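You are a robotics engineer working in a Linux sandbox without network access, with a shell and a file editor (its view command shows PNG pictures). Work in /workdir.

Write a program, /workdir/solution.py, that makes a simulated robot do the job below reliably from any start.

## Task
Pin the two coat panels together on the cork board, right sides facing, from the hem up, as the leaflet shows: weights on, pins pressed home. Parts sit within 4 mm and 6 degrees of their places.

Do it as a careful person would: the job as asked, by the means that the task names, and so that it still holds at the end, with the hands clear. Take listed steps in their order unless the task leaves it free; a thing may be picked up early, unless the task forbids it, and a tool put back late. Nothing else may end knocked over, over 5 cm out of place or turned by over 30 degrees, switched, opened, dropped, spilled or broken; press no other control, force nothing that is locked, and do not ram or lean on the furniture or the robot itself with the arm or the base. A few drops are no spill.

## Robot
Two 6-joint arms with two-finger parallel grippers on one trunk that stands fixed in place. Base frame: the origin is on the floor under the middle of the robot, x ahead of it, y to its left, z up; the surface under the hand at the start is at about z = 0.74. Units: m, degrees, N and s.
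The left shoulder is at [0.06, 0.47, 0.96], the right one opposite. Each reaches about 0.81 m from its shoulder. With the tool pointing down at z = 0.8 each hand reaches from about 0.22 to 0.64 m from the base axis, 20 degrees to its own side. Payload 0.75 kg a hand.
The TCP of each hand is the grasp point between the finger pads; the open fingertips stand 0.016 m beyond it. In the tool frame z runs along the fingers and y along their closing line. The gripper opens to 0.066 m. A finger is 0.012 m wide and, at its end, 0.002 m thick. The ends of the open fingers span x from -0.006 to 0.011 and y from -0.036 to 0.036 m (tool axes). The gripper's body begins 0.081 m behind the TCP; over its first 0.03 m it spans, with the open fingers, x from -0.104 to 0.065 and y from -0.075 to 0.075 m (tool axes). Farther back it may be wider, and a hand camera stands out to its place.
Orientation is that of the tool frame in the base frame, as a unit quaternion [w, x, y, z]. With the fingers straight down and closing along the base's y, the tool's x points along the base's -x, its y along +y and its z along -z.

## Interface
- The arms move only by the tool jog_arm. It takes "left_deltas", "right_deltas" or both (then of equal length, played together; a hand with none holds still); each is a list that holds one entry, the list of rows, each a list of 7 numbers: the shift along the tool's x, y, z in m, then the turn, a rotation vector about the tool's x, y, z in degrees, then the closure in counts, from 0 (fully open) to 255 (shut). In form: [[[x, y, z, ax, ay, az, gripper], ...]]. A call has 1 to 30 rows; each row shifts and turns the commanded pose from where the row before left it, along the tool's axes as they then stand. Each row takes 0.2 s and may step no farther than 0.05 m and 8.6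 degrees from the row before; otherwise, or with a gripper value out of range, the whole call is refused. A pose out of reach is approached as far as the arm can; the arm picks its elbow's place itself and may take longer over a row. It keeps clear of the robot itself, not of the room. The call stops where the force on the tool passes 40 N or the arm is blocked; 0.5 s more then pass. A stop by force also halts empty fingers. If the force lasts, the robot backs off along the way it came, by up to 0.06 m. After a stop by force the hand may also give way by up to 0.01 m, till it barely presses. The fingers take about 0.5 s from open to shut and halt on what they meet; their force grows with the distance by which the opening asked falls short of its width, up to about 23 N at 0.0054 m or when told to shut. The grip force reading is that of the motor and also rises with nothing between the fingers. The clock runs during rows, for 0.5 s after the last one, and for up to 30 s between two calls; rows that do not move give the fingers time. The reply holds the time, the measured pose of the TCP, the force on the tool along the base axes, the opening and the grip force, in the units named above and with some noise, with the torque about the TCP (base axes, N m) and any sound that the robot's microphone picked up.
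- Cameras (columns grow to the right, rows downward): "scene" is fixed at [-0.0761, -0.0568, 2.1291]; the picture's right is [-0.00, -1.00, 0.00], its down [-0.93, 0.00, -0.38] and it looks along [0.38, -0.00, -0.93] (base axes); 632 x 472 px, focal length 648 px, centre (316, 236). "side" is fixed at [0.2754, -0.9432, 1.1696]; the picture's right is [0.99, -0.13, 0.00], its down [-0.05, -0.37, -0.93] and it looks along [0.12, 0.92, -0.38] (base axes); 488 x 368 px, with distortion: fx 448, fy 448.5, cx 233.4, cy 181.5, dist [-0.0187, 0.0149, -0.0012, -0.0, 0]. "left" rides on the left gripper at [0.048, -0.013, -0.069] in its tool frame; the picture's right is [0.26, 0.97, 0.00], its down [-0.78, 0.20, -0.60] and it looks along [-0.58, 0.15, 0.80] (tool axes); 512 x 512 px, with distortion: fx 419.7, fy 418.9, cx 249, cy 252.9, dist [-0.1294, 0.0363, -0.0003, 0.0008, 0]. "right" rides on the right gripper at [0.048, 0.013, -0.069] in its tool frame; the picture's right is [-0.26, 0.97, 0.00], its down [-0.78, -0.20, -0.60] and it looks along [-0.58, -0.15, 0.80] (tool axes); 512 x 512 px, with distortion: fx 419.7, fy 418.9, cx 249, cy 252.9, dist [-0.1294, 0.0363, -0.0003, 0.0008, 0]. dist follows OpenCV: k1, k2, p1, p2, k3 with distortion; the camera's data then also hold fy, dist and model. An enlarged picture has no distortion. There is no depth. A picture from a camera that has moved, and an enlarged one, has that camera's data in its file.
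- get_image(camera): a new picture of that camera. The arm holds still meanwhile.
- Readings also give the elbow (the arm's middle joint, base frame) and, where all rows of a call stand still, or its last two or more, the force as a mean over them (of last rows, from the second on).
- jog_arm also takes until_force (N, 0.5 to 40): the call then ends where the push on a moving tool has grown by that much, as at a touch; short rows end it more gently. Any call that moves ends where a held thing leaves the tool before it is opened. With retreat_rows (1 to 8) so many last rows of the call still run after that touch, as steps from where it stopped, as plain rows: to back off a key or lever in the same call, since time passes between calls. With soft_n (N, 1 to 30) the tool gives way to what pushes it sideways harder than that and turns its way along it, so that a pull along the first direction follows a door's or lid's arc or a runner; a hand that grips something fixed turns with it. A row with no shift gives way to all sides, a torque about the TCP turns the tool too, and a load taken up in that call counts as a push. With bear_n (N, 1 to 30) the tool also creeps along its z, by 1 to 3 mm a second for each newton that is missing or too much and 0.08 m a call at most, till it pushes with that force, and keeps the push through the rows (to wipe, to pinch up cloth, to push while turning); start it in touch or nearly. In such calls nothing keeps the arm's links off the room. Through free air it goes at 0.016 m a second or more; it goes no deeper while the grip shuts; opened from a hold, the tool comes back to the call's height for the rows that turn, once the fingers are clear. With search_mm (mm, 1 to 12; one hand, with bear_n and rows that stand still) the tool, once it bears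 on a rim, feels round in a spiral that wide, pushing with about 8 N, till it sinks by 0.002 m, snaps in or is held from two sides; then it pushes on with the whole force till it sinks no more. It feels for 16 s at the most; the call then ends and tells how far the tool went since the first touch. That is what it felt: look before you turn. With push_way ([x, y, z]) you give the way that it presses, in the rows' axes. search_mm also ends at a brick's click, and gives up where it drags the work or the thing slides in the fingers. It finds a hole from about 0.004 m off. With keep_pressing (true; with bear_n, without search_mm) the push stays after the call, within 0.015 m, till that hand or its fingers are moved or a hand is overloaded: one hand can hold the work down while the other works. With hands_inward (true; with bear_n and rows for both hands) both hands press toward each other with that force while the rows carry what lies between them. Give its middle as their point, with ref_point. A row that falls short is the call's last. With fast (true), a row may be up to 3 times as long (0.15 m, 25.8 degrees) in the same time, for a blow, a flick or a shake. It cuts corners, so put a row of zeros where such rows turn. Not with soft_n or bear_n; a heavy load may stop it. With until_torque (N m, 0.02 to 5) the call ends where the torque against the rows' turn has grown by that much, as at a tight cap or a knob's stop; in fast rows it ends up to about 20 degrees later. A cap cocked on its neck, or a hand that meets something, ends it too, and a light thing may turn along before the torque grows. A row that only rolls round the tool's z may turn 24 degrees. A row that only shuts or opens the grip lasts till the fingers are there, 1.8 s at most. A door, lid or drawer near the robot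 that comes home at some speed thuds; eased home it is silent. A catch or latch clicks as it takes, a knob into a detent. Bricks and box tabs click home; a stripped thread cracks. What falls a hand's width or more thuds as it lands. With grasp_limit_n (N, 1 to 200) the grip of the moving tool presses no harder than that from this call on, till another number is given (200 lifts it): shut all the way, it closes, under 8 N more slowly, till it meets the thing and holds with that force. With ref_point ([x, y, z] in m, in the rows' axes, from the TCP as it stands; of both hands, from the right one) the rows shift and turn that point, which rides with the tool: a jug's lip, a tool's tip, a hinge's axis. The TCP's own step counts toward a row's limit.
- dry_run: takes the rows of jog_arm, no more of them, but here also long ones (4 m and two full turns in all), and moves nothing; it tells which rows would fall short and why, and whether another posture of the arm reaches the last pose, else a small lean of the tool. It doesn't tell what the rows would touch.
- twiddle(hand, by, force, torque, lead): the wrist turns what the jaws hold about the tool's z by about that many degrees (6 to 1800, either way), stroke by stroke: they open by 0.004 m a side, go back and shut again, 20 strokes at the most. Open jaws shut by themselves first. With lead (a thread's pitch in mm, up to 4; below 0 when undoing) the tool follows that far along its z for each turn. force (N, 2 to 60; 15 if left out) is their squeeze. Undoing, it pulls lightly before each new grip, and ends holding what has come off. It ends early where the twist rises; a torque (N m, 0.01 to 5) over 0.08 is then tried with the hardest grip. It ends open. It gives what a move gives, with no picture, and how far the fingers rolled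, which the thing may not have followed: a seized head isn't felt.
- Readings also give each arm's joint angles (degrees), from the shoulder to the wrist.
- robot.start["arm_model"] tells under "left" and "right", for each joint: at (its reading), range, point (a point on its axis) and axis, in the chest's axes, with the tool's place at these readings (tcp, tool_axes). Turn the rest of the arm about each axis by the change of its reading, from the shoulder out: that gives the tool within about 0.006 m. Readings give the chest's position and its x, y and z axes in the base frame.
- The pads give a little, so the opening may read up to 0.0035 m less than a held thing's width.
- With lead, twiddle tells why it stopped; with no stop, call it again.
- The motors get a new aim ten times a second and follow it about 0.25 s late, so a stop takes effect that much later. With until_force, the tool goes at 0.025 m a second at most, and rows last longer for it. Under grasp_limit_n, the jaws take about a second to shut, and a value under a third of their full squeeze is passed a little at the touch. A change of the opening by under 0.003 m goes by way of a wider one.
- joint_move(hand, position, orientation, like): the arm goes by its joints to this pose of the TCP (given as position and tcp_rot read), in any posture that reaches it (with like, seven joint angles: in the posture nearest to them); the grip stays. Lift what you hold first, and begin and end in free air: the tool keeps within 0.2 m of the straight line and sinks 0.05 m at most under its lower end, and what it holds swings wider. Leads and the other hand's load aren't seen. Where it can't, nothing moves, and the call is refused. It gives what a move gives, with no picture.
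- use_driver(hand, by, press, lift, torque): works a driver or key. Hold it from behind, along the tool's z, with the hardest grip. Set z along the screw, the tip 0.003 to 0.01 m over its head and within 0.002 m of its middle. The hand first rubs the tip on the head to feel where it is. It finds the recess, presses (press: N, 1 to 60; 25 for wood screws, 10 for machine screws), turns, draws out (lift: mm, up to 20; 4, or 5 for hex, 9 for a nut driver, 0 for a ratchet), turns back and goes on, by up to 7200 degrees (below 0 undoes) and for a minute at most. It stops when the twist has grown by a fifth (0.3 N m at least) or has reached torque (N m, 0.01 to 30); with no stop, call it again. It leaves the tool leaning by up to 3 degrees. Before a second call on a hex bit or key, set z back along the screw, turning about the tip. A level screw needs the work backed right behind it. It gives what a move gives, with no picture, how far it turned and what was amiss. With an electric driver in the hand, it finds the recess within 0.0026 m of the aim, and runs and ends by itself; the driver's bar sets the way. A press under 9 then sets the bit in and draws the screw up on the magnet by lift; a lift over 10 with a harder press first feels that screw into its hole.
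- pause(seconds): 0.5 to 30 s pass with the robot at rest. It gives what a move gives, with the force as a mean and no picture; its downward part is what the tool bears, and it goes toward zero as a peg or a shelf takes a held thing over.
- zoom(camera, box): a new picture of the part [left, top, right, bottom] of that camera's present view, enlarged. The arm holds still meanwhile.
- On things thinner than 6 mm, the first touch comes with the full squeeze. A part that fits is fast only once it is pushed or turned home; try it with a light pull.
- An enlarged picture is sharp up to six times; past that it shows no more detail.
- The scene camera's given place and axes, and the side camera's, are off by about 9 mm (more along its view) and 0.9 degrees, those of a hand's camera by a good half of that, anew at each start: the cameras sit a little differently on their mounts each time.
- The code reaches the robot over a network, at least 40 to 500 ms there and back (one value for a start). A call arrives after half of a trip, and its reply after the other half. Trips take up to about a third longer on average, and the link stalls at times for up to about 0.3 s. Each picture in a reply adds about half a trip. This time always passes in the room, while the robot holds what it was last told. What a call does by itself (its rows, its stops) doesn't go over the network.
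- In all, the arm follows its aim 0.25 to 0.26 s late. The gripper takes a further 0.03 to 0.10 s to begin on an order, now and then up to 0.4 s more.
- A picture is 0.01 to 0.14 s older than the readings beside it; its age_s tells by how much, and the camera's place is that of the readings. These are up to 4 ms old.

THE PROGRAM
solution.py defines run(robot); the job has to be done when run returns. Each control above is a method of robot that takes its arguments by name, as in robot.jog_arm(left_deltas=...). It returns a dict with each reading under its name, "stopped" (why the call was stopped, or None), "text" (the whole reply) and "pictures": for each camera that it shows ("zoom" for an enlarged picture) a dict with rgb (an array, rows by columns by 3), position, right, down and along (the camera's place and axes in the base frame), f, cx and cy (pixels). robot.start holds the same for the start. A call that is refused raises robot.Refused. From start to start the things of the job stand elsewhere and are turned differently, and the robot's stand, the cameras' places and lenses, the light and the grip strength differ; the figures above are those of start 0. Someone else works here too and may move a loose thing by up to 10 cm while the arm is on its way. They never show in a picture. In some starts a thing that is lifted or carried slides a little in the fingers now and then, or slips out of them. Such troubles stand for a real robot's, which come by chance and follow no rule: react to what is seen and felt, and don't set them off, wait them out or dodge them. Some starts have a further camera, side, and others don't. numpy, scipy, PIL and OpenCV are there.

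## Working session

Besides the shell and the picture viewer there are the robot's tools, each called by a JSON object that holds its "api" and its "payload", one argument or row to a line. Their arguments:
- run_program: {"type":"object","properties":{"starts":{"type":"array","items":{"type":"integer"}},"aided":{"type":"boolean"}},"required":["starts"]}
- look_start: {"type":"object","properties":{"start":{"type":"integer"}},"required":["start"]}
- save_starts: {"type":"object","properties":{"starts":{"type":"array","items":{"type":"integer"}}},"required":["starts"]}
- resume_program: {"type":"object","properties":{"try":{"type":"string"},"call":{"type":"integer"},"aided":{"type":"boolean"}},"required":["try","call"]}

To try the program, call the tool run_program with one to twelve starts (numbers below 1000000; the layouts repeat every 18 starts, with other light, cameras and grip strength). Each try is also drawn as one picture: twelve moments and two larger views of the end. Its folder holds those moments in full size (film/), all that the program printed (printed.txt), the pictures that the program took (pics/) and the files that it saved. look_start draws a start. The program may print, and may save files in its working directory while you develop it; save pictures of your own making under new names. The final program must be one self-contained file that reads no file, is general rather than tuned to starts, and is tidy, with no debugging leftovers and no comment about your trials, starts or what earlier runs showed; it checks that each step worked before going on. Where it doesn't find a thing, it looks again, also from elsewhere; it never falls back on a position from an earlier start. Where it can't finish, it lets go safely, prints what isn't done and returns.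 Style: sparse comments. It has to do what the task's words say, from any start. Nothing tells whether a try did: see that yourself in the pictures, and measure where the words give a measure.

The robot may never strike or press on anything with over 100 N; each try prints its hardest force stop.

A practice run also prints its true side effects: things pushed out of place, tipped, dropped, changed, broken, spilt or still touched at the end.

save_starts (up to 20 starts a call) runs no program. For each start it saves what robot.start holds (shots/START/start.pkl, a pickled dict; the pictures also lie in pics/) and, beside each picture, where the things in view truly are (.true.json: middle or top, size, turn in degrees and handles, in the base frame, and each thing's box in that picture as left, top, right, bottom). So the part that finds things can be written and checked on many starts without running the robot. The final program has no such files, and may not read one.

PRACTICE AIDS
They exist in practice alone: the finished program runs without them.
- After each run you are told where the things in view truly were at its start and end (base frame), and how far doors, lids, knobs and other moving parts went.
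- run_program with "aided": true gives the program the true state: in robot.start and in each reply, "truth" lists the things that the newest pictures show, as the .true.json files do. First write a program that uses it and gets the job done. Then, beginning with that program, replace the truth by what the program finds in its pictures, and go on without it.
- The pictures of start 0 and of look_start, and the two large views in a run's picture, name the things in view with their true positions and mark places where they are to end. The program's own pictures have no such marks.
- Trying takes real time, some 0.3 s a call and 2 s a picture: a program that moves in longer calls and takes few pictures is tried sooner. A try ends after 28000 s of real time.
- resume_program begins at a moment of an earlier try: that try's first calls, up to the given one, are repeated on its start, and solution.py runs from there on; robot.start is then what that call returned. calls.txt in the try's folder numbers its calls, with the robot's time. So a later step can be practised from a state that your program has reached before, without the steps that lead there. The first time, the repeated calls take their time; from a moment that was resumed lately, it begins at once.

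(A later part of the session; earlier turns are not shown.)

```bash
cd /workdir && cat src/e_room.py src/e_turned.py src/dbg.py exp/full.py
```

```text
# ---------------------------------------------------------------- obstacles

def box(pose, low, high, rounding=0.0):
    low, high = np.array(low, float), np.array(high, float)
    return inv(pose @ frame((low + high) / 2)), (high - low) / 2 - rounding, rounding


def slab(pose, polygon, top, bottom=-0.1):
    return box(pose, [*polygon.min(0)[:2], bottom], [*polygon.max(0)[:2], top])


class Room:
    """Rounded boxes to keep clear of."""

    def __init__(self, boxes):
        self.poses, self.halves, self.roundings = (np.array(part) for part in zip(*boxes))

    def gaps(self, points):
        beyond = abs(np.einsum("bij,pj->pbi", self.poses[:, :3, :3], points) + self.poses[:, :3, 3]) - self.halves
        return (norm(np.maximum(beyond, 0)) + np.minimum(beyond.max(-1), 0) - self.roundings).min(1)

    def gap(self, points):
        return self.gaps(points).min()

    def cast(self, points, ways):
        """How far rays go before they meet a box."""
        local = np.einsum("bij,pj->pbi", self.poses[:, :3, :3], points) + self.poses[:, :3, 3]
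        way = np.einsum("bij,pj->pbi", self.poses[:, :3, :3], np.atleast_2d(ways)) + 1e-9
        size = (self.halves + self.roundings[:, None]) * np.sign(way)
        enter, leave = np.maximum((-size - local) / way, 0).max(-1), ((size - local) / way).min(-1)
        return np.where(enter < leave, enter, np.inf).min(1)

    def floor(self, points):
        """The height of what lies under each point."""
        return np.maximum(0.05 - self.cast(lift(points, 0.05), -Z), TABLE)

    def resting(self, panel, pose):
        """The pose that a panel takes when it sinks on what is under it."""
        x = np.arange(-0.138, 0.145, 0.005)
        inside = np.concatenate([np.c_[x, np.array([k, 1 - k]) @ panel.sides(x)] for k in (0.08, 0.36, 0.64, 0.92)])
        points, middle = apply(pose, lift(inside)), apply(pose, panel.centre)
        a, b, height = linprog(Z, -lift(points - middle, 1.0), -self.floor(points), bounds=(-0.5, 0.5)).x
        normal = unit(np.array([-a, -b, 1])) * np.sign(pose[2, 2])
        return placing(panel.centre, lift(middle, height + THICK / 2), swing(pose[:3, 2], normal) @ pose[:3, :3])


def furniture(board, stand):
    here = np.eye(4)
    boxes = [slab(here, 3 * MAT, TABLE), slab(here, MAT, 0), slab(here, BLOCK, BLOCK_TOP),
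             slab(here, LEAFLET, 0.28), slab(here, rectangle(0.22, 0.6, 0.3, 0.8), 0.1),
             slab(stand, rectangle(-0.5, BENCH_EDGE, -2, 2), BENCH_TOP, -1),
             slab(board, BOARD, 0), slab(board, RAIL, RAIL_TOP)]
    boxes += [slab(here, rest, REST_TOP) for rest in RESTS]
    return boxes + [slab(board, circle(stop, STOP_RADIUS), RAIL_TOP) for stop in STOPS]


def crowding(room, pose, opening, rise=0.03 * Z):
    """Grows as the hand comes near things on its way to a pose; infinite if it would hit them."""
    fingers, body = (apply(pose, points) for points in hand_points(opening))
    above = fingers[:, 2] - fingers[:, 2].min()
    near = room.gaps(fingers)
    wanted = np.minimum(0.004, above + 0.0005)
    way = min(room.gap(fingers + unit(rise) * up) for up in (0.004, 0.009, 0.016))
    lack = max((wanted - near).max(), 0.003 - way, (0.012 - room.gap(np.r_[body, body + rise])) / 3, 0)
    return np.inf if lack > 0.0037 or near.min() < -0.0006 else (lack / 0.0018) ** 2


# ---------------------------------------------------------------- pins and weights

ROUGH, SHARP, FINE = mm(1.2, 0.8, 0.5, 0.35), mm(0.5, 0.4, 0.35, 0.35), mm(0.35, 0.25, 0.2, 0.15)
IN_HAND = np.array([0.002, 0.0008, 0.002, 0.02, 0.08, 0])
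IN_HOLE = np.array([0.001, 0.001, 0.003, 0.04, 0.04, 0])


def leaning(pose):
    return 13 < angle(pose[:3, 2], Z) < 78


class Turned:
    """A thing that is round about its z axis. The profile runs from foot to top, as (radius, z)."""

    profile, creases, width = None, (), None
    # As (tilt, height): how it rests on the mat, and how it may be let go to tip over into the first of these.
    reposes = slants = ()

    def __init__(self, colour, pose=None, seen_from=None):
        self.colour, self.pose, self.seen_from = colour, pose, seen_from
        self.name = f"{colour} {type(self).__name__.lower()}"
        self.body = self.profile[self.profile[:, 0] > 0.002]
        self.radius = self.body[:, 0].max()
        self.surface = np.concatenate([lift(circle((0, 0), r), z) for r, z in self.body])

    def contour(self, eye):
        """The edges that are seen from a point: places, outward normals and tangents."""
        steps = np.diff(self.profile, axis=0)
        faces, parts = unit(steps)[:, ::-1] * (1, -1), []
        for k, (r, z) in enumerate(self.profile[1:-1], 1):
            out = lift(circle((0, 0), 1, int(r / 0.00013)))
            points = r * out + z * Z
            a, b = (n[0] * out + n[1] * Z for n in faces[k - 1:k + 1])
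            below, above = (((eye - points) * n).sum(1, keepdims=True) for n in (a, b))
            rim = np.stack([points, unit(a * abs(above) + b * abs(below)), np.cross(Z, out)], 1)
            parts.append(rim[((below * above < 0) | (k in self.creases) & (below > 0))[:, 0]])
        for start, step, face in zip(self.profile, steps, faces):
            r, z = (start + np.outer(np.arange(0.0004, norm(step), 0.0008), unit(step))).T[..., None]
            cosine = (r - face[1] / max(face[0], 1e-6) * (eye[2] - z)) / max(norm(eye[:2]), 1e-6)
            for side in (-1, 1):
                bearing = np.arctan2(eye[1], eye[0]) + side * np.arccos(np.clip(cosine, -1, 1))
                out = np.cos(bearing) * X + np.sin(bearing) * Y
                flank = np.stack([r * out + z * Z, face[0] * out + face[1] * Z, unit(step[0] * out + step[1] * Z)], 1)
                parts.append(flank[abs(cosine[:, 0]) < 1])
        points, normals, tangents = np.concatenate(parts).transpose(1, 0, 2)
        rays = (points + 0.0002 * normals)[:, None] + unit(eye - points)[:, None] * np.arange(0, 0.035, 0.001)[:, None]
        seen = (norm(rays[..., :2]) > np.interp(rays[..., 2], *self.profile.T[::-1])).all(1)
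        return points[seen], normals[seen], tangents[seen]

    def match(self, view, room, pose, twists, width):
        """For small changes of a pose: how well the contour lies on edges and the colour within it.

        Also the number of the contour's points in view.
        """
        eye = view.pose[:3, 3]
        rim, _, tangents = self.contour(apply(inv(pose), eye))
        points = np.r_[rim, 0.75 * self.surface[::2]]
        world = apply(pose, points)
        keep = view.clear(view.project(world)) & (room.cast(world + 0.001 * Z, unit(eye - world)) > 0.05)
        count = keep[:len(rim)].sum()
        if count < 10 or count == keep.sum():
            return np.zeros(len(twists)), np.zeros(len(twists)), 0
        points, pixels = points[keep], view.project(world[keep])
        along = view.project(apply(pose, (rim + 1e-4 * tangents)[keep[:len(rim)]])) - pixels[:count]
        slopes = [view.project(apply(pose @ twisted(np.eye(4), 1e-5 * e), points)) - pixels for e in np.eye(6)]
        pixels = pixels + np.tensordot(twists * 1e5, slopes, 1)
        field = view.grain(width / view.pixel_size(pose[:3, 3]))
        return (-np.tensordot(sample(field, pixels[:, :count]), doubled(along)) / count,
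                self.likeness(sample(view.soft, pixels[:, count:])).mean(1), count)

    def snap(self, views, room, pose, sigma, widths):
        """The (evidence, pose) that fits best round a pose, with doubts sigma along its own axes."""
        prior, x, sigma = pose, np.zeros(6), np.maximum(sigma, 1e-6)
        spread, evidence = sigma, 0
        for width in widths:
            twists = DRAWS * spread
            doubt = 0.006 * (((x + twists) / sigma) ** 2).sum(1)
            total = sum(0.0008 * count * (fitting + 0.4 * coloured - 0.7 - doubt) - 1e-6 * doubt
                        for fitting, coloured, count in (self.match(view, room, pose, twists, width) for view in views))
            x, evidence = x + twists[total.argmax()], total.max()
            pose = prior @ twisted(np.eye(4), x)
            spread = np.minimum(sigma, width * np.repeat([1, 0.6 / self.radius], 3))
        return evidence, pose

    def refine(self, views, room, pose, sigma, tilts=(0,)):
        """The pose that fits best, searched for from several beginnings."""
        starts = [(self.snap(views, room, pose @ frame(rotation=rot(Y, tilt)), sigma, widths), tilt)
                  for tilt in tilts for widths in (ROUGH, SHARP)]
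        log('   starts', np.array([s[0][0] for s in starts]) * 1000)  # DBG
        (_, pose), _ = max(starts, key=lambda start: start[0][0] - 0.0003 * abs(start[1]))
        return self.snap(views, room, pose, np.minimum(sigma, np.repeat([0.0007, 0.04], 3)), FINE)[1]

    def shown(self, view, room, pose, edged=0.33, tinted=0.0):
        """Whether a view bears out that the thing has this pose."""
        fitting, coloured, count = self.match(view, room, pose, DRAWS * np.repeat([0.0004, 0], 3), 0.00035)
        log('   shown', self.name, fitting.max(), coloured[fitting.argmax()], count, show(pose), pose[:3, 2])  # DBG
        return count > 25 and fitting.max() > edged and coloured[fitting.argmax()] >= tinted

    def spots(self, rgb, points):
        """Places on a raster that have the thing's colour and edges all round them."""
        r = self.radius / norm(points[0, 1] - points[0, 0])
        strength, n, enclosed = norm(grain(rgb, 1.0)), int(2 * r), 1
        for way in circle((0, 0), r, 8):
            ray = np.zeros((2 * n + 1, 2 * n + 1), np.uint8)
            cv2.line(ray, *(np.round(n + k * way).astype(int).tolist() for k in (0.6, 1.9)), 1)
            enclosed = np.minimum(enclosed, cv2.dilate(strength, ray))
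        score = blur(enclosed * self.likeness(rgb), 0.6 * r)
        tops = (score == ndimage.maximum_filter(score, int(3 * r))) & (score > 0.15)
        return points[tops][np.argsort(-score[tops])]

    def settle(self, view, room, spot, ray, widths=ROUGH, stances=None):
        """The best (evidence, pose) of all the ways that the thing may rest on a line through a spot."""
        found, results = [], []
        levels = np.unique(room.floor(np.r_[[spot[:2]], circle(spot, 0.015)]).round(3))
        for level in np.unique([*levels, levels[[0, -1]].mean()]):
            for rotation, height, sigma in stances or self.stances():
                guess = frame(spot + ray * (level + height - spot[2]) / ray[2], rotation)
                evidence, pose = self.snap([view], room, guess, sigma, widths[:2])
                pose[:3, 3] = view.ground(view.project(pose[:3, 3]), level + height)
                found.append((evidence, pose, sigma, level))
        for _, pose, sigma, level in sorted(found, key=lambda f: -f[0])[:12]:
            evidence, pose = self.snap([view], room, pose, sigma * np.repeat([0.5, 1], 3), widths[1:])
            sunk = max(-room.gap(apply(pose, self.surface)) - 0.0015, 0)
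            afloat = np.mean(room.floor(circle(pose[:3, 3], 0.5 * self.radius)) < level - 0.003)
            results.append((evidence - 4 * sunk - 0.004 * afloat - self.oddness(pose, level), pose))
        return max(results, key=lambda result: result[0])

    def oddness(self, pose, level):
        return 0

    def hangs(self):
        return False

    def search(self, views, room, points, taken):
        """The poses of all such things on a raster, clearest first, but for those at places taken."""
        eye, results, found = views[0].pose[:3, 3], [], []
        for spot in self.spots(mosaic(views, points)[0], points):
            free = norm(np.cross(unit(spot - eye), taken - spot)).min() > self.radius
            if free and len(results) < 16 and room.floor([spot])[0] < 0.04:
                view = excerpt(views, spot, 0.018 + self.radius)
                results.append((*self.settle(view, room, spot, spot - eye), view))
        for evidence, pose, view in sorted(results, key=lambda result: -result[0]):
            apart = all(norm((pose - other)[:3, 3]) > 1.8 * self.radius for other in found)
            if evidence > 0.012 and apart and self.shown(view, room, pose, 0.42, 0.55):
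                log('   seen', evidence * 1000)  # DBG
                found.append(pose)
        return found

    def grasp(self, cost, tilt, back, height, tighter=0.0):
        """A way to hold the thing by its flanks: (cost, width, tool pose on it)."""
        return cost, self.width - tighter, placing(TIP - back * Z, height * Z, lean(0, tilt))

    def boxes(self):
        r, (low, high) = self.radius, self.body[[0, -1], 1]
        return [box(self.pose @ frame(rotation=rot(Z, yaw)), (-0.94 * r, -0.39 * r, low), (0.94 * r, 0.39 * r, high))
                for yaw in (0, 45, 90, 135)]


class Pin(Turned):
    profile = mm((0, -19), (0.6, -16.6), (0.6, -8.501), (5.95, -8.5), (5.95, -6.3), (4.8, -5), (4.8, 5.6),
                 (5.95, 7), (5.95, 8.4), (5.2, 9), (0, 9.001))
    creases, width, point, foot = (8,), 0.011, -0.019 * Z, -0.009 * Z
    reposes = [(90, 0.0055)]
    slants = (90, 0.0055), (55, 0.012), (45, 0.0145), (35, 0.0165), (25, 0.018)
    lying, standing = np.array([0.003, 0, 0.003, 0, 0.12, 0]), np.array([0.003, 0.003, 0, 0.04, 0.04, 0])
    leanings = [(rot(Z, yaw) @ rot(X, tilt), 0.01, np.r_[0.003 * abs(X + rot(X, tilt)[1]), 0.13, 0.13, 0])
                for tilt, step in ((22, 60), (44, 30), (66, 24)) for yaw in range(0, 360, step)]

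    def stances(self):
        for yaw in range(0, 360, 20):
            yield rot(Z, yaw) @ rot(X, 90), 0.0055, self.lying
        for turn in (0, 180):
            yield rot(X, turn), 0.009, self.standing

    def settle(self, view, room, spot, ray, widths=ROUGH):
        """With its needle in the block or the board, a pin may also lean."""
        best = super().settle(view, room, spot, ray, widths)
        if room.floor(circle(spot, 0.015)).max() > 0.01:
            evidence, pose = super().settle(view, room, spot, ray, widths, self.leanings)
            if evidence > best[0] + 0.003 + 20 * view.pixel_size(spot) and leaning(pose):
                return evidence - 0.005, pose
        return best

    def oddness(self, pose, level):
        """A pin stands on its needle in the block or the cork, and on its head elsewhere."""
        return 0.008 * (pose[2, 2] < -0.7) if level > 0.01 else 0.03 * (pose[2, 2] > 0.7)

    def hangs(self):
        """Whether the pin seems to hang by its needle in the block, level or aslant."""
        head, point = outside(BLOCK, apply(self.pose, [0 * Z, self.point]))
        return point < 0 if leaning(self.pose) else head > 0.003 and point < -0.003

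    def grasps(self, final):
        """Ways to hold a pin: for setting it, with the hand's camera on the needle's side, or else any."""
        for tilt in (38, 44, 49, 54, 57) if final else (-130, -110, -90, -70, -50, 50, 70, 90, 110, 130):
            shallow = (0.0044 - 0.005 * abs(np.cos(np.radians(tilt)))) / abs(np.sin(np.radians(tilt)))
            cost = ((tilt - 49) / 12) ** 2 if final else ((abs(tilt) - 90) / 50) ** 2
            yield self.grasp(cost, tilt, shallow, 0.0005)
            if final:
                yield self.grasp(cost + 0.7, tilt, shallow, 0.0035)
                yield self.grasp(cost + 2, tilt, shallow, 0.0055)
            elif abs(abs(tilt) - 90) < 30:
                for height in mm(-5.5, 5.5):
                    yield self.grasp(cost + 2, tilt, shallow - 0.0015, height, 0.0025)
        for aside, turn in () if final else product(mm(-4, 0, 4), (0, 180)):
            yield 2.5, 0.017, placing(TIP, (aside, 0.0015, 0), rot(X, 90) @ rot(Z, turn))

    def likeness(self, rgb):
        r, g, b = np.moveaxis(rgb, -1, 0)
        red = (greenness(rgb) < -0.07) & (r - g > 2.5 * (g - b))
        return red if self.colour == "red" else ~red & (greenness(rgb) < 0.025) & (b > 0.68 * r)


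class Weight(Turned):
    profile = mm((0, -14.001), (15.5, -14), (15.7, -1.8), (14, -0.5), (7, 1), (7, 12), (9, 15), (6, 19), (0, 19.001))
    creases, width, foot = (6, 7), 0.032, -0.014 * Z
    reposes = (0, 0.014), (112, 0.0138)
    slants = (0, 0.014), (-20, 0.0185), (-32, 0.02), (-43, 0.0208)

    def stances(self):
        for doubt in mm(3, 4.5, 6, 7.5):
            yield np.eye(3), 0.014, np.array([doubt, doubt, 0, 0, 0, 0])
        for yaw in range(0, 360, 30):
            yield rot(Z, yaw) @ rot(X, 25), 0.011, np.array([0.003, 0.003, 0.001, 0.07, 0.07, 0])
        for yaw in range(0, 360, 20):
            yield rot(Z, yaw) @ rot(X, 112), 0.0138, np.array([0.003, 0.001, 0.005, 0.03, 0.1, 0])

    def grasps(self, final):
        """Ways to hold a weight: for setting it down upright, or else any."""
        for tilt in (-40, -20, 0, 20, 32, 42, 52):
            yield self.grasp((tilt / 50) ** 2, tilt, 0.004, -0.004)
        for tilt in () if final else (75, 85, 97, 115, 135, 155):
            yield self.grasp(0, tilt, 0.004, -0.007)

    def likeness(self, rgb):
        return (rgb[..., 2] < 0.55 * rgb[..., 1]) & (greenness(rgb) > -0.25)
import time, pickle, traceback
np.set_printoptions(precision=2, suppress=True, linewidth=220)
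LOG = open('log.txt', 'w'); T0 = time.time(); NC = [0]
def log(*a): print('[%d %.0f/%.0f]' % (NC[0], time.time() - T0, time.process_time()), *[round(float(v), 3) if isinstance(v, (float, np.floating)) else v for v in a], file=LOG, flush=True)
def show(T): return '%s %s' % ((T[:3, 3] * 1000).round(1), np.degrees(turn_of(T)).round(1))
_call = Rig.call
def call(self, control, **k):
    NC[0] += 1
    try: r = _call(self, control, **k)
    except Exception as e:
        NC[0] -= 1; log('REFUSED', control, e); raise
    if r.get('stopped'): log('STOPPED', control, r['stopped'][:75])
    extra = [l for l in r['text'].split('\n') if 'clock' in r and not l.startswith(('clock', 'left_', 'right_', 'chest', 'left joints', 'right joints', 'stops so far'))]
    if extra and not r.get('stopped'): log('NOTE', control, extra)
    if r.get('truth'): self.truth = r['truth']
    return r
Rig.call = call
def side(job, P, k=6):
    if 'side' not in job.rig.robot.start['pictures']: return
    v = View(job.rig.robot.start['pictures']['side']); v.pose = job.right.stand @ inv(job.right.shoulder) @ v.given
    job.rig.picture('side', zoom_box(v, v.project(np.array([P])), v.size[0] / k))
def armstate(a, goal=None):
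    log('  ', a.name[0], *(('miss', ((apply(a.pose, TIP) - apply(goal, TIP)) * 1000).round(1), round(float(np.degrees(norm(twist_between(goal, a.pose)[3:]))), 1)) if goal is not None else (a.q.round(),)), 'F', np.round(a.read('force')).astype(int), 'o', round(a.opening * 1000, 1))
VERBOSE = False
def overlay(view, pts, name, k=1):
    img = cv2.resize(view.rgb, None, fx=k, fy=k, interpolation=cv2.INTER_CUBIC)
    for p in view.project(pts): cv2.circle(img, tuple(np.round((p + .5) * k - .5).astype(int).tolist()), 1, (0, 255, 255), -1)
    cv2.imwrite('k%03d_%s.png' % (NC[0], name), np.clip(img[..., ::-1], 0, 255).astype(np.uint8))
def keep(job, arm, panel, name):
    pts = np.r_[panel.corners(), apply(panel.pose, HOLES)]
    overlay(arm.photo(), pts, name)
def drawn(view, thing, pose, name, more=np.zeros((0, 3))):
    overlay(view, np.r_[apply(pose, thing.contour(apply(inv(pose), view.pose[:3, 3]))[0]), more], name)
class _P(pickle.Pickler):
    def persistent_id(s, o):
        if o is s.robot: return 'robot'
        if isinstance(o, type) and globals().get(o.__name__) is o and o.__module__ == Rig.__module__: return o.__name__
def dump(job, name, what=None):
    with open(name + '.pkl', 'wb') as f:
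        p = _P(f); p.robot = job.rig.robot; p.dump((job if what is None else what, NC[0]))
    log('dump', name)
def load(robot, path):
    u = pickle.Unpickler(open(path, 'rb')); u.persistent_load = lambda n: robot if n == 'robot' else globals()[n]
    job, NC[0] = u.load(); return job
def truth(job, everything=False):
    """true places relative to the nominal board, in mm"""
    T = job.rig.call('get_image', camera='scene').get('truth')
    if not T: return
    T = T if isinstance(T, list) else T.get('things', T)
    mat = lift(np.round(((job.right.shoulder @ inv(job.right.stand))[:3, 3] - (.44, .01, 0)) / .05) * .05 + (.44, .01, 0), .752); out = []
    for t in T:
        c = np.array(t['centre']) - mat; n = t['name']
        if 'pinning' in n: out.append('board %s %.0f' % (c[:2] * 1000, t['yaw'] + 90))
        elif 'panel' in n: out.append('%s %s %.0f/%d' % (n.split()[1], (c * 1000).round().astype(int), t['yaw'] + 90, t['tilt']))
        elif 'tilt' in t and 'kit' not in n and (everything or abs(c[1]) < .1):
            d = min((c - h for h in (RINGS if 'weight' in n else HOLES)), key=norm) if abs(c[1]) < .1 else c
            out.append('%s%s/%d' % (n[0], (d * 1000).round().astype(int), t['tilt']))
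    log('TRUTH', ' '.join(out))
_load = load
def load(robot, path):
    job = _load(robot, path)
    if not hasattr(job, 'snapped'):
        job.panels = job.wide, job.narrow; job.shunned = []; job.snapped = None
        for a in job.arms: a.gaze = a.mount[:3, :3] @ unit(np.array([0, -0.3, 1]))
    for a in job.arms: a.__dict__.setdefault('skew', np.zeros(3))
    return job

def case(name, views, room, thing, more=None):
    packed = [dict(rgb=v.rgb.astype(np.uint8), f=v.f, c=v.c, dist=v.dist, pose=v.pose, hidden=v.hidden) for v in views]
    pickle.dump((packed, room.__dict__, type(thing).__name__, getattr(thing, "colour", (thing.name, more)), thing.pose), open('c%03d_%s.pkl' % (NC[0], name), 'wb'))
_init = Failure.__init__
def init(self, *a): log('RAISED', *a); _init(self, *a)
Failure.__init__ = init
FROM, UNTIL = None, 99
def run(robot):
    job, first = (load(robot, '/workdir/runs/%s/step%d.pkl' % FROM), FROM[1] + 1) if FROM else (Job(robot), 0)
    go(job, first)
def go(job, first):
    for k, (name, step) in list(enumerate(job.steps()))[first:UNTIL + 1]:
        ok = job.attempt(step); log('STEP', k, name, ok, 'clock', job.rig.reading['clock'])
        if not ok: break
        pass
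        dump(job, 'step%d' % k)
    job.attempt(job.clear); truth(job, True); log('END', ok, 'snaps', job.rig.snaps)
```

```bash
cd /workdir && cat src/h_things.py
```

```text
    def find_loose(self, views, area):
        room, points = self.room(), plane(*area, 0.001, 0.008)
        for kind in (Weight("brass"), Pin("red"), Pin("white")):
            taken = [apply(thing.pose, 0.7 * thing.surface) for thing in self.loose + self.placed]
            poses = kind.search(views, room, points, np.concatenate([apply(self.board, DOTS), *taken]))
            self.loose += [type(kind)(kind.colour, pose, views[0].pose[:3, 3]) for pose in poses]
        log('loose', *['%s%s%s' % (t.colour[0], (t.pose[:3, 3] * 1000).round().astype(int), '^' * int(abs(t.pose[2, 2]) > .5)) for t in self.loose])  # DBG

    def further_looks(self):
        """Views with the areas that they show: wider from above, then with the hands' cameras."""
        self.only()
        yield self.overhead.look(plane(*WIDER_AREA, 0.005, 0), 4.0), WIDER_AREA
        for y, x in product((-0.33, -0.16, 0, -0.5, 0.16, 0.33), (-0.12, 0.1)):
            arm, target = self.arms[y <= 0], np.array([x, y, 0])
            for _, q in ranked((strain(q), q) for q in self.viewpoints(arm, [target]))[:1]:
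                self.only(arm)
                arm.grip(FULL_OPENING)
                self.travel(arm, q)
                yield [arm.photo()], (target - 0.14, target + 0.14)

    def supply(self, kind):
        """The loose things of one kind, looked for anew if none is known."""
        looks = self.further_looks()
        while not (things := [thing for thing in self.loose if thing.name == kind.name]):
            look = next(looks, None)
            if look is None:
                raise Failure(f"no {kind.name} is in sight")
            self.find_loose(*look)
        return things

    def roll(self, arm, room, pose, width, hold, rise=None, extra=lambda tool: 0):
        """(cost, pose) of the best way round to grip or leave a round thing that has a pose."""
        options = []
        turns = np.arange(0, 360, 15)
        if abs(pose[2, 2]) > 0.98:
            turns = heading(pose[:2, :2].T @ (pose - arm.stand)[:2, 3]) + np.r_[-24:25:4, 30:331:15]
        for turn in turns:
            turned = pose @ frame(rotation=rot(Z, turn))
            tool = turned @ hold
            if tool[2, 2] < -0.45:
                way = lead_in(tool) if rise is None else rise
                failed = sum(3 + 4 * (norm(twist_between(tool, other)[3:]) < 0.25)
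                             for other in self.shunned if norm(apply(tool, TIP) - apply(other, TIP)) < 0.012)
                options.append((arm.access(tool, way)[0] + (tool[2, 1] / 0.3) ** 2 + failed + extra(tool), turned, way))
        best = np.inf, pose
        for cost, turned, way in ranked(options):
            if cost < best[0]:
                cost += crowding(room, turned @ hold, width, way)
                best = (cost, turned) if cost < best[0] else best
        return best

    def close_up(self, arm, thing, margin=0.01):
        reach = norm(thing.profile).max() + margin
        return arm.photo(thing.pose[:3, 3] + reach * np.r_[np.eye(3), -np.eye(3)] @ arm.pose[:3, :3].T)

    def inspect(self, arm, thing):
        """Corrects the pose of a round thing at rest with a hand's camera."""
        view, room, spot = self.close_up(arm, thing), self.room(thing), thing.pose[:3, 3]
        case('inspect', [view], room, thing)  # DBG
        _, pose = max((thing.settle(view, room, spot, spot - thing.seen_from, widths)
                       for widths in (ROUGH, SHARP)), key=lambda found: found[0])
        log('inspect', thing.name, spot * 1000, 'now', (pose - thing.pose)[:3, 3] * 1000, angle(thing.pose[:3, 2], pose[:3, 2]))  # DBG
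        drawn(view, thing, pose, 'take')  # DBG
        if not thing.shown(view, room, pose, 0.38, 0.15):
            self.shunned.append(shifted(arm.pose, -lead_in(arm.pose)))
            raise Failure(f"the {thing.name} is not where it was")
        thing.pose, thing.seen_from = pose, view.pose[:3, 3]

    def held(self, arm, thing, hold):
        """Checks how a round thing sits in the hand."""
        thing.pose = arm.pose @ inv(hold)
        view, room = self.close_up(arm, thing, 0.003), self.room(thing)
        if arm.opening < 0.015:
            view.hidden = []
        thing.pose = arm.pose @ inv(hold)
        case('held', [view], room, thing)  # DBG
        pose = thing.refine([view], room, thing.pose, IN_HAND, (0, -14, 14))
        seen, ray = thing.shown(view, room, pose), unit((pose - view.pose)[:3, 3])
        pose = shifted(pose, ray * (ray @ (thing.pose - pose)[:3, 3]))
        log('held', show(inv(thing.pose) @ pose), arm.opening)  # DBG
        drawn(view, thing, pose, 'held')  # DBG
        if not arm.gripping:
            raise Failure(f"the {thing.name} slipped")
        if seen:
            # It is midway between the fingers, which shows where these are.
            arm.skew = np.clip(arm.skew + 0.7 * Y * (inv(arm.pose) @ pose)[1, 3], -0.002, 0.002)
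            thing.pose = pose
        return inv(thing.pose) @ arm.pose

    def seize(self, arm, thing, width, hold):
        self.only(arm)
        room = self.room(thing)
        expected, pose = self.roll(arm, room, thing.pose, width + SLACK, hold)
        arm.grip(width + SLACK)
        self.approach(arm, pose @ hold, rise=lead_in(pose @ hold))
        self.inspect(arm, thing)
        cost, pose = self.roll(arm, room, thing.pose, width + SLACK, hold,
                               extra=lambda tool: (norm(twist_between(arm.pose, tool)[3:]) / 0.2) ** 2)
        if cost >= expected + 10 or thing.hangs():
            raise Surprise(f"the {thing.name} cannot be gripped as planned")
        tool = pose @ hold
        if norm(twist_between(arm.pose, tool)[3:]) > 0.15:
            self.approach(arm, tool, rise=lead_in(tool))
        thing.pose = pose
        return self.close_on(arm, thing, width, tool)

    def close_on(self, arm, thing, width, tool):
        """Closes a hand on a round thing; returns how it is held."""
        arm.glide(shifted(tool, 0.35 * lead_in(tool)), step=0.008)
        armstate(arm, shifted(tool, 0.35 * lead_in(tool)))  # DBG
        for tolerance in mm(1.2, 2.2, 2.5, 3):
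            arm.glide(tool, step=0.004)
            armstate(arm, tool)  # DBG
            if (miss := norm(apply(arm.pose, TIP) - apply(tool, TIP))) < tolerance:
                break
        if miss > 0.004 or abs(arm.grip(width - 0.008, 4) - width) > 0.004:
            self.shunned.append(tool)
            raise Failure(f"the {arm.name} hand missed the {thing.name}")
        armstate(arm, tool)  # DBG
        slip = (apply(inv(tool) @ arm.pose, TIP) - TIP) * (1, 0, 1)
        hold, arm.berth = inv(thing.pose) @ tool @ frame(slip), arm.pose
        arm.load = apply(inv(hold), np.r_[thing.surface, [thing.profile[0, 1] * Z]])
        return hold

    def tug(self, arm, tool, heights, seconds=0):
        """Pulls a pin lightly upward from a pose; tells whether it came along."""
        for height in heights:
            goal = shifted(tool, height * Z)
            arm.glide(goal, step=0.003, free=False)
            if seconds:
                self.rig.call("pause", seconds=seconds)
            log('   tug', height * 1000, (apply(arm.pose, TIP) - apply(tool, TIP)) * 1000, angle(arm.pose[:3, 2], -Z), arm.read('force'), arm.opening * 1000)  # DBG
            if not arm.gripping:
                raise Failure("the pin slipped")
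            if norm(apply(arm.pose, TIP) - apply(goal, TIP)) > 0.004:
                return False
        return True

    def stand_up(self, arm, pin):
        """Swings a pin that hangs in the block round its needle, till it stands in the top."""
        def tool():
            yaw, depth = heading(-pin.pose[:3, 2]), min(0.006, pin.pose[2, 3] - 0.003)
            rotation = lean(yaw, 15) if abs(wrap(yaw)) < 110 else lean(yaw + 180, -15)
            return reaching(apply(pin.pose, 0.001 * Z), rotation, depth)

        sighting = pin.seen_from, pin.pose[:3, 3]
        arm.grip(pin.width + SLACK)
        self.approach(arm, tool(), rise=lead_in(tool()))
        self.inspect(arm, pin)
        pin.pose = frame(crossing(pin.seen_from, pin.pose[:3, 3], *sighting), pin.pose[:3, :3])
        log('   crossing', show(pin.pose), pin.hangs())  # DBG
        if not pin.hangs():
            raise Surprise(f"the {pin.name} does not hang in the block")
        head = inv(self.close_on(arm, pin, pin.width, tool()))[:3, 3]
        arm.berth, spoke = None, 0.0125 * pin.pose[:3, 2]
        pivot, axis = pin.pose[:3, 3] - spoke, unit(np.cross(spoke, Z))
        arm.glide(*(placing(head, pivot + rot(axis, turn) @ spoke, rot(axis, turn / 2) @ tool()[:3, :3])
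                    for turn in np.arange(angle(spoke, Z), 1, -10)[::-1]), step=0.002, free=False)
        if not arm.gripping:
            raise Failure(f"the {pin.name} slipped")
        pin.pose = frame(apply(arm.pose, head))
        log('   stood', (pin.pose[:3, 3] - pivot) * 1000, arm.read('force'), arm.opening * 1000)  # DBG
        arm.rest()
        self.let_go(arm, 2 * SLACK)
        truth(self, True)  # DBG

    def levers(self, arm, pin, yaws):
        """Ways to lever a stuck pin out over the rim of its foot: (cost, arc of tool poses)."""
        room, foot = self.room(pin), apply(pin.pose, pin.foot)
        for yaw, side, tilt in product(yaws, (-1, 1), (0, 10, 20, 30)):
            way, tool = side * rot(Z, yaw) @ Y, reaching(foot, lean(yaw, tilt), 0)
            pivot = lift(foot, BLOCK_TOP) + (0.007 - 0.6 * (foot[2] - BLOCK_TOP)) * way
            arc = [placing(pivot, pivot, rot(np.cross(Z, way), turn)) @ tool for turn in LEVER]
            lack = max(0.003 - room.gap(apply(arc[-3], hand_points(pin.width)[1])), 0)
            cost = way[1] * (foot[1] - BLOCK[:, 1].mean()) / 0.015 + (tilt / 25) ** 2 + (lack / 0.005) ** 2
            yield cost + max(arm.access(pose, 0.01 * Z)[0] for pose in arc), arc

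    def pry(self, arm, pin):
        """Grips a stuck pin deeply, rolls the hand slowly over till it comes out, and lays it aside."""
        self.only(arm)
        if hung := pin.hangs():
            self.stand_up(arm, pin)
        for yaws in ([0], [-90, 90]):
            arc, = cheapest(self.levers(arm, pin, yaws), f"free the {pin.name}")
            self.approach(arm, arc[0], rise=lead_in(arc[0]))
            if not hung:
                self.inspect(arm, pin)
                arc, = cheapest(self.levers(arm, pin, yaws), f"free the {pin.name}")
            hold = self.close_on(arm, pin, pin.width, arc[0])
            log('lever', show(arc[0]), arc[-1][:3, 2])  # DBG
            arm.berth = None
            self.tug(arm, arc[1], mm(6), 4)
            if arm.opening > pin.width + 0.0007:
                # The needle does not give this way, and so the head wedges the fingers apart.
                arm.glide(arc[0], step=0.003, free=False)
            else:
                self.tug(arm, arc[2], mm(6), 4)
                if any(self.tug(arm, pose, mm(8, 16), 6) for pose in arc[3:] + arc[-1:]):
                    return self.lay_aside(arm, pin, hold)
                self.let_go(arm, 0.012)
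                break
            self.let_go(arm)
        raise Failure(f"the {pin.name} does not come out of the block")

    def free_pins(self):
        """Draws out any pin that hangs in the block, before it sinks deeper."""
        for _ in range(6):
            for pin in [thing for thing in self.loose if isinstance(thing, Pin) and thing.hangs()][:1]:
                try:
                    self.pry(self.right, pin)
                except Surprise:
                    continue
                except Failure as failure:
                    print(f"Setback: {failure}.")
                self.recover()

    def free_spots(self):
        room = self.room()
        return [spot for spot in STAGES
                if room.floor(np.concatenate([circle(spot, radius) for radius in mm(6, 13, 20)])).max() < 0.001]

    def asides(self, arm, thing, hold):
        """Ways to let go of a held thing at a free place: (cost, its pose)."""
        room = self.room(thing)
        for (k, spot), (tilt, height) in product(enumerate(self.free_spots()), thing.slants):
            place = frame(lift(spot, height), rot(Z, arm.bearing(lift(spot))) @ rot(Y, -tilt))
            cost, place = self.roll(arm, room, place, thing.width + SLACK, hold, RISE)
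            yield cost + k + abs(tilt - thing.slants[0][0]) / 20, place

    def lay_aside(self, arm, thing, hold):
        arm.berth = cheapest(self.asides(arm, thing, hold), f"put the {thing.name} down")[0] @ hold
        self.put_back(arm)

    def take(self, arm, thing, width, hold):
        hold = self.seize(arm, thing, width, hold)
        in_block = isinstance(thing, Pin) and thing.pose[2, 2] > 0.2 and outside(BLOCK, thing.pose[:3, 3])[0] < 0.01
        if in_block and not any(self.tug(arm, arm.berth, mm(5.5, 12)) for _ in range(2)):
            self.shunned.append(arm.berth)
            self.let_go(arm)
            self.pry(arm, thing)
            raise Failure(f"the {thing.name} was stuck in the block")
        arm.glide(shifted(arm.berth, RISE), step=0.008)
        return self.held(arm, thing, hold)

    def put_back(self, arm):
        self.approach(arm, arm.berth)
        arm.glide(shifted(arm.berth, 0.001 * Z), step=0.005, free=False)
        self.let_go(arm)

    def let_go(self, arm, slack=SLACK):
        arm.release(slack)
        arm.glide(shifted(arm.pose, lead_in(arm.pose)), step=0.006)

    def put(self, arm, thing, width, hold, place):
        room = self.room(thing)
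        place, = cheapest([self.roll(arm, room, place, width + SLACK, hold, RISE)], f"put the {thing.name} down")
        self.approach(arm, place @ hold, thing)
        arm.glide(shifted(place @ hold, 0.012 * Z))
        hold = self.held(arm, thing, hold)
        arm.glide(shifted(place @ hold, 0.003 * Z), step=0.004)
        armstate(arm, place @ hold)  # DBG
        arm.glide(place @ hold, step=0.002, free=False)
        armstate(arm, place @ hold)  # DBG
        thing.pose = place
        self.let_go(arm)

    def seating(self, arm, room, seat, width, hold):
        """(cost, pose) of the best way round to bring a held thing to its seat, or else nearly there."""
        best = np.inf, seat
        for short in mm(0, 2.5, 4):
            if best[0] > short / 0.001:
                cost, pose = self.roll(arm, room, shifted(seat, short * Z), width + 0.002, hold, 0.025 * Z,
                                       lambda tool: (heading(tool[:3, 2] + 0.01 * X) / 80) ** 6 + short / 0.001)
                best = (cost, shifted(pose, -short * Z)) if cost < best[0] else best
        return best

    def pickups(self, things, holds, count):
        """The best ways to get one of the things into one of the holds: (cost, arm, thing, width, hold)."""
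        options, rooms = [], [self.room(thing) for thing in things]
        for (cost, arm, width, hold), (thing, room) in product(ranked(holds), zip(things, rooms)):
            if len(options) < count or cost < options[-1][0]:
                cost += self.roll(arm, room, thing.pose, width + SLACK, hold)[0]
                options = ranked(options + [(cost, arm, thing, width, hold)])[:count]
        return options

    def restage(self, things, holds):
        """Moves one of the things to a free place, where it can be taken in one of the holds."""
        firsts = self.pickups(things, [(cost, arm, width, hold) for arm in self.arms
                                       for cost, width, hold in things[0].grasps(False)], 5)
        holds = ranked({hold[1]: hold for hold in holds[::-1]}.values())
        room, options = self.room(), []
        for spot in self.free_spots():
            poses = [frame(lift(spot, height), rot(Z, yaw) @ rot(X, tilt))
                     for tilt, height in things[0].reposes for yaw in range(0, 360, 20 if tilt else 360)]
            seconds = self.pickups([type(things[0])("", pose) for pose in poses], holds, 8)
            options += [(cost + then + self.roll(arm, room, staged.pose, width + SLACK, hold, RISE)[0],
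                         arm, thing, width, hold, staged.pose)
                        for cost, arm, thing, width, hold in firsts for then, _, staged, _, _ in seconds]
            if any(option[0] < firsts[0][0] + holds[0][0] + 4 for option in options):
                break
        arm, thing, width, hold, place = cheapest(options, f"get hold of a {things[0].name}")
        log('restage', arm.name, thing.name, show(thing.pose), 'to', show(place), 'hold', show(hold))  # DBG
        self.put(arm, thing, width, self.take(arm, thing, width, hold), place)

    def obtain(self, things, holds):
        """Takes one of the things in one of the holds, by way of a free place if need be: (arm, thing, hold)."""
        for _ in range(5):
            with suppress(Surprise):
                for thing in things:
                    if thing.hangs():
                        self.pry(self.right, thing)
                        raise Failure(f"the {thing.name} hung in the block")
                direct = self.pickups(things, holds, 1)
                if holds and (not direct or direct[0][0] > holds[0][0] + 7):
                    self.restage(things, holds)
                    direct = self.pickups(things, holds, 1)
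                arm, thing, width, hold = cheapest(direct, f"set a {things[0].name}")
                log('fetch', arm.name, thing.name, direct[0][0], 'tilt', angle(hold[:3, 2], -Z), 'h', apply(hold, TIP)[2] * 1000)  # DBG
                return arm, thing, self.take(arm, thing, width, hold)
        raise Failure(f"it is not clear how the {things[0].name} lies")

    def fetch(self, kind, seat):
        """Takes a loose thing in a hold that suits its seat."""
        things = self.supply(kind)
        things = self.on_board(things) or things
        room = self.room(*things)
        return self.obtain(things, ranked((cost + self.seating(arm, room, seat, width, hold)[0], arm, width, hold)
                                          for arm in self.arms for cost, width, hold in kind.grasps(True)))

    def right_weight(self, weight):
        """Sets a fallen weight down on its rim, from where it tips back onto its foot."""
        holds = ranked((cost + min((then for then, _ in self.asides(arm, weight, hold)), default=np.inf), arm, width, hold)
                       for arm in self.arms for cost, width, hold in weight.grasps(False) if abs(hold[2, 2]) < 0.3)
        self.lay_aside(*self.obtain([weight], holds))
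        self.recover()

    def standing(self, kind, seat, within):
        """A loose thing of this kind that stands upright at a seat, if there is one."""
        return next((thing for thing in self.loose if thing.name == kind.name and abs(thing.pose[2, 2]) > 0.98
                     and norm((thing.pose - seat)[:2, 3]) < within), None)

    def set_weight(self, ring, tolerance):
        kind, seat = Weight("brass"), self.board @ frame(ring + THICK * Z - Weight.foot)
        if not self.standing(kind, seat, tolerance):
            for weight in [thing for thing in self.supply(kind) if thing.pose[2, 2] < 0.5][:1]:
                self.right_weight(weight)
            arm, weight, hold = self.fetch(kind, seat)
            self.put(arm, weight, weight.width, hold, seat)
            self.inspect(arm, weight)
        if not (weight := self.standing(kind, seat, tolerance)):
            raise Failure("the weight is not on its ring")
        log('WEIGHT', (weight.pose - seat)[:3, 3] * 1000, angle(weight.pose[:3, 2], Z))  # DBG
        self.loose.remove(weight)
        self.placed.append(weight)
```

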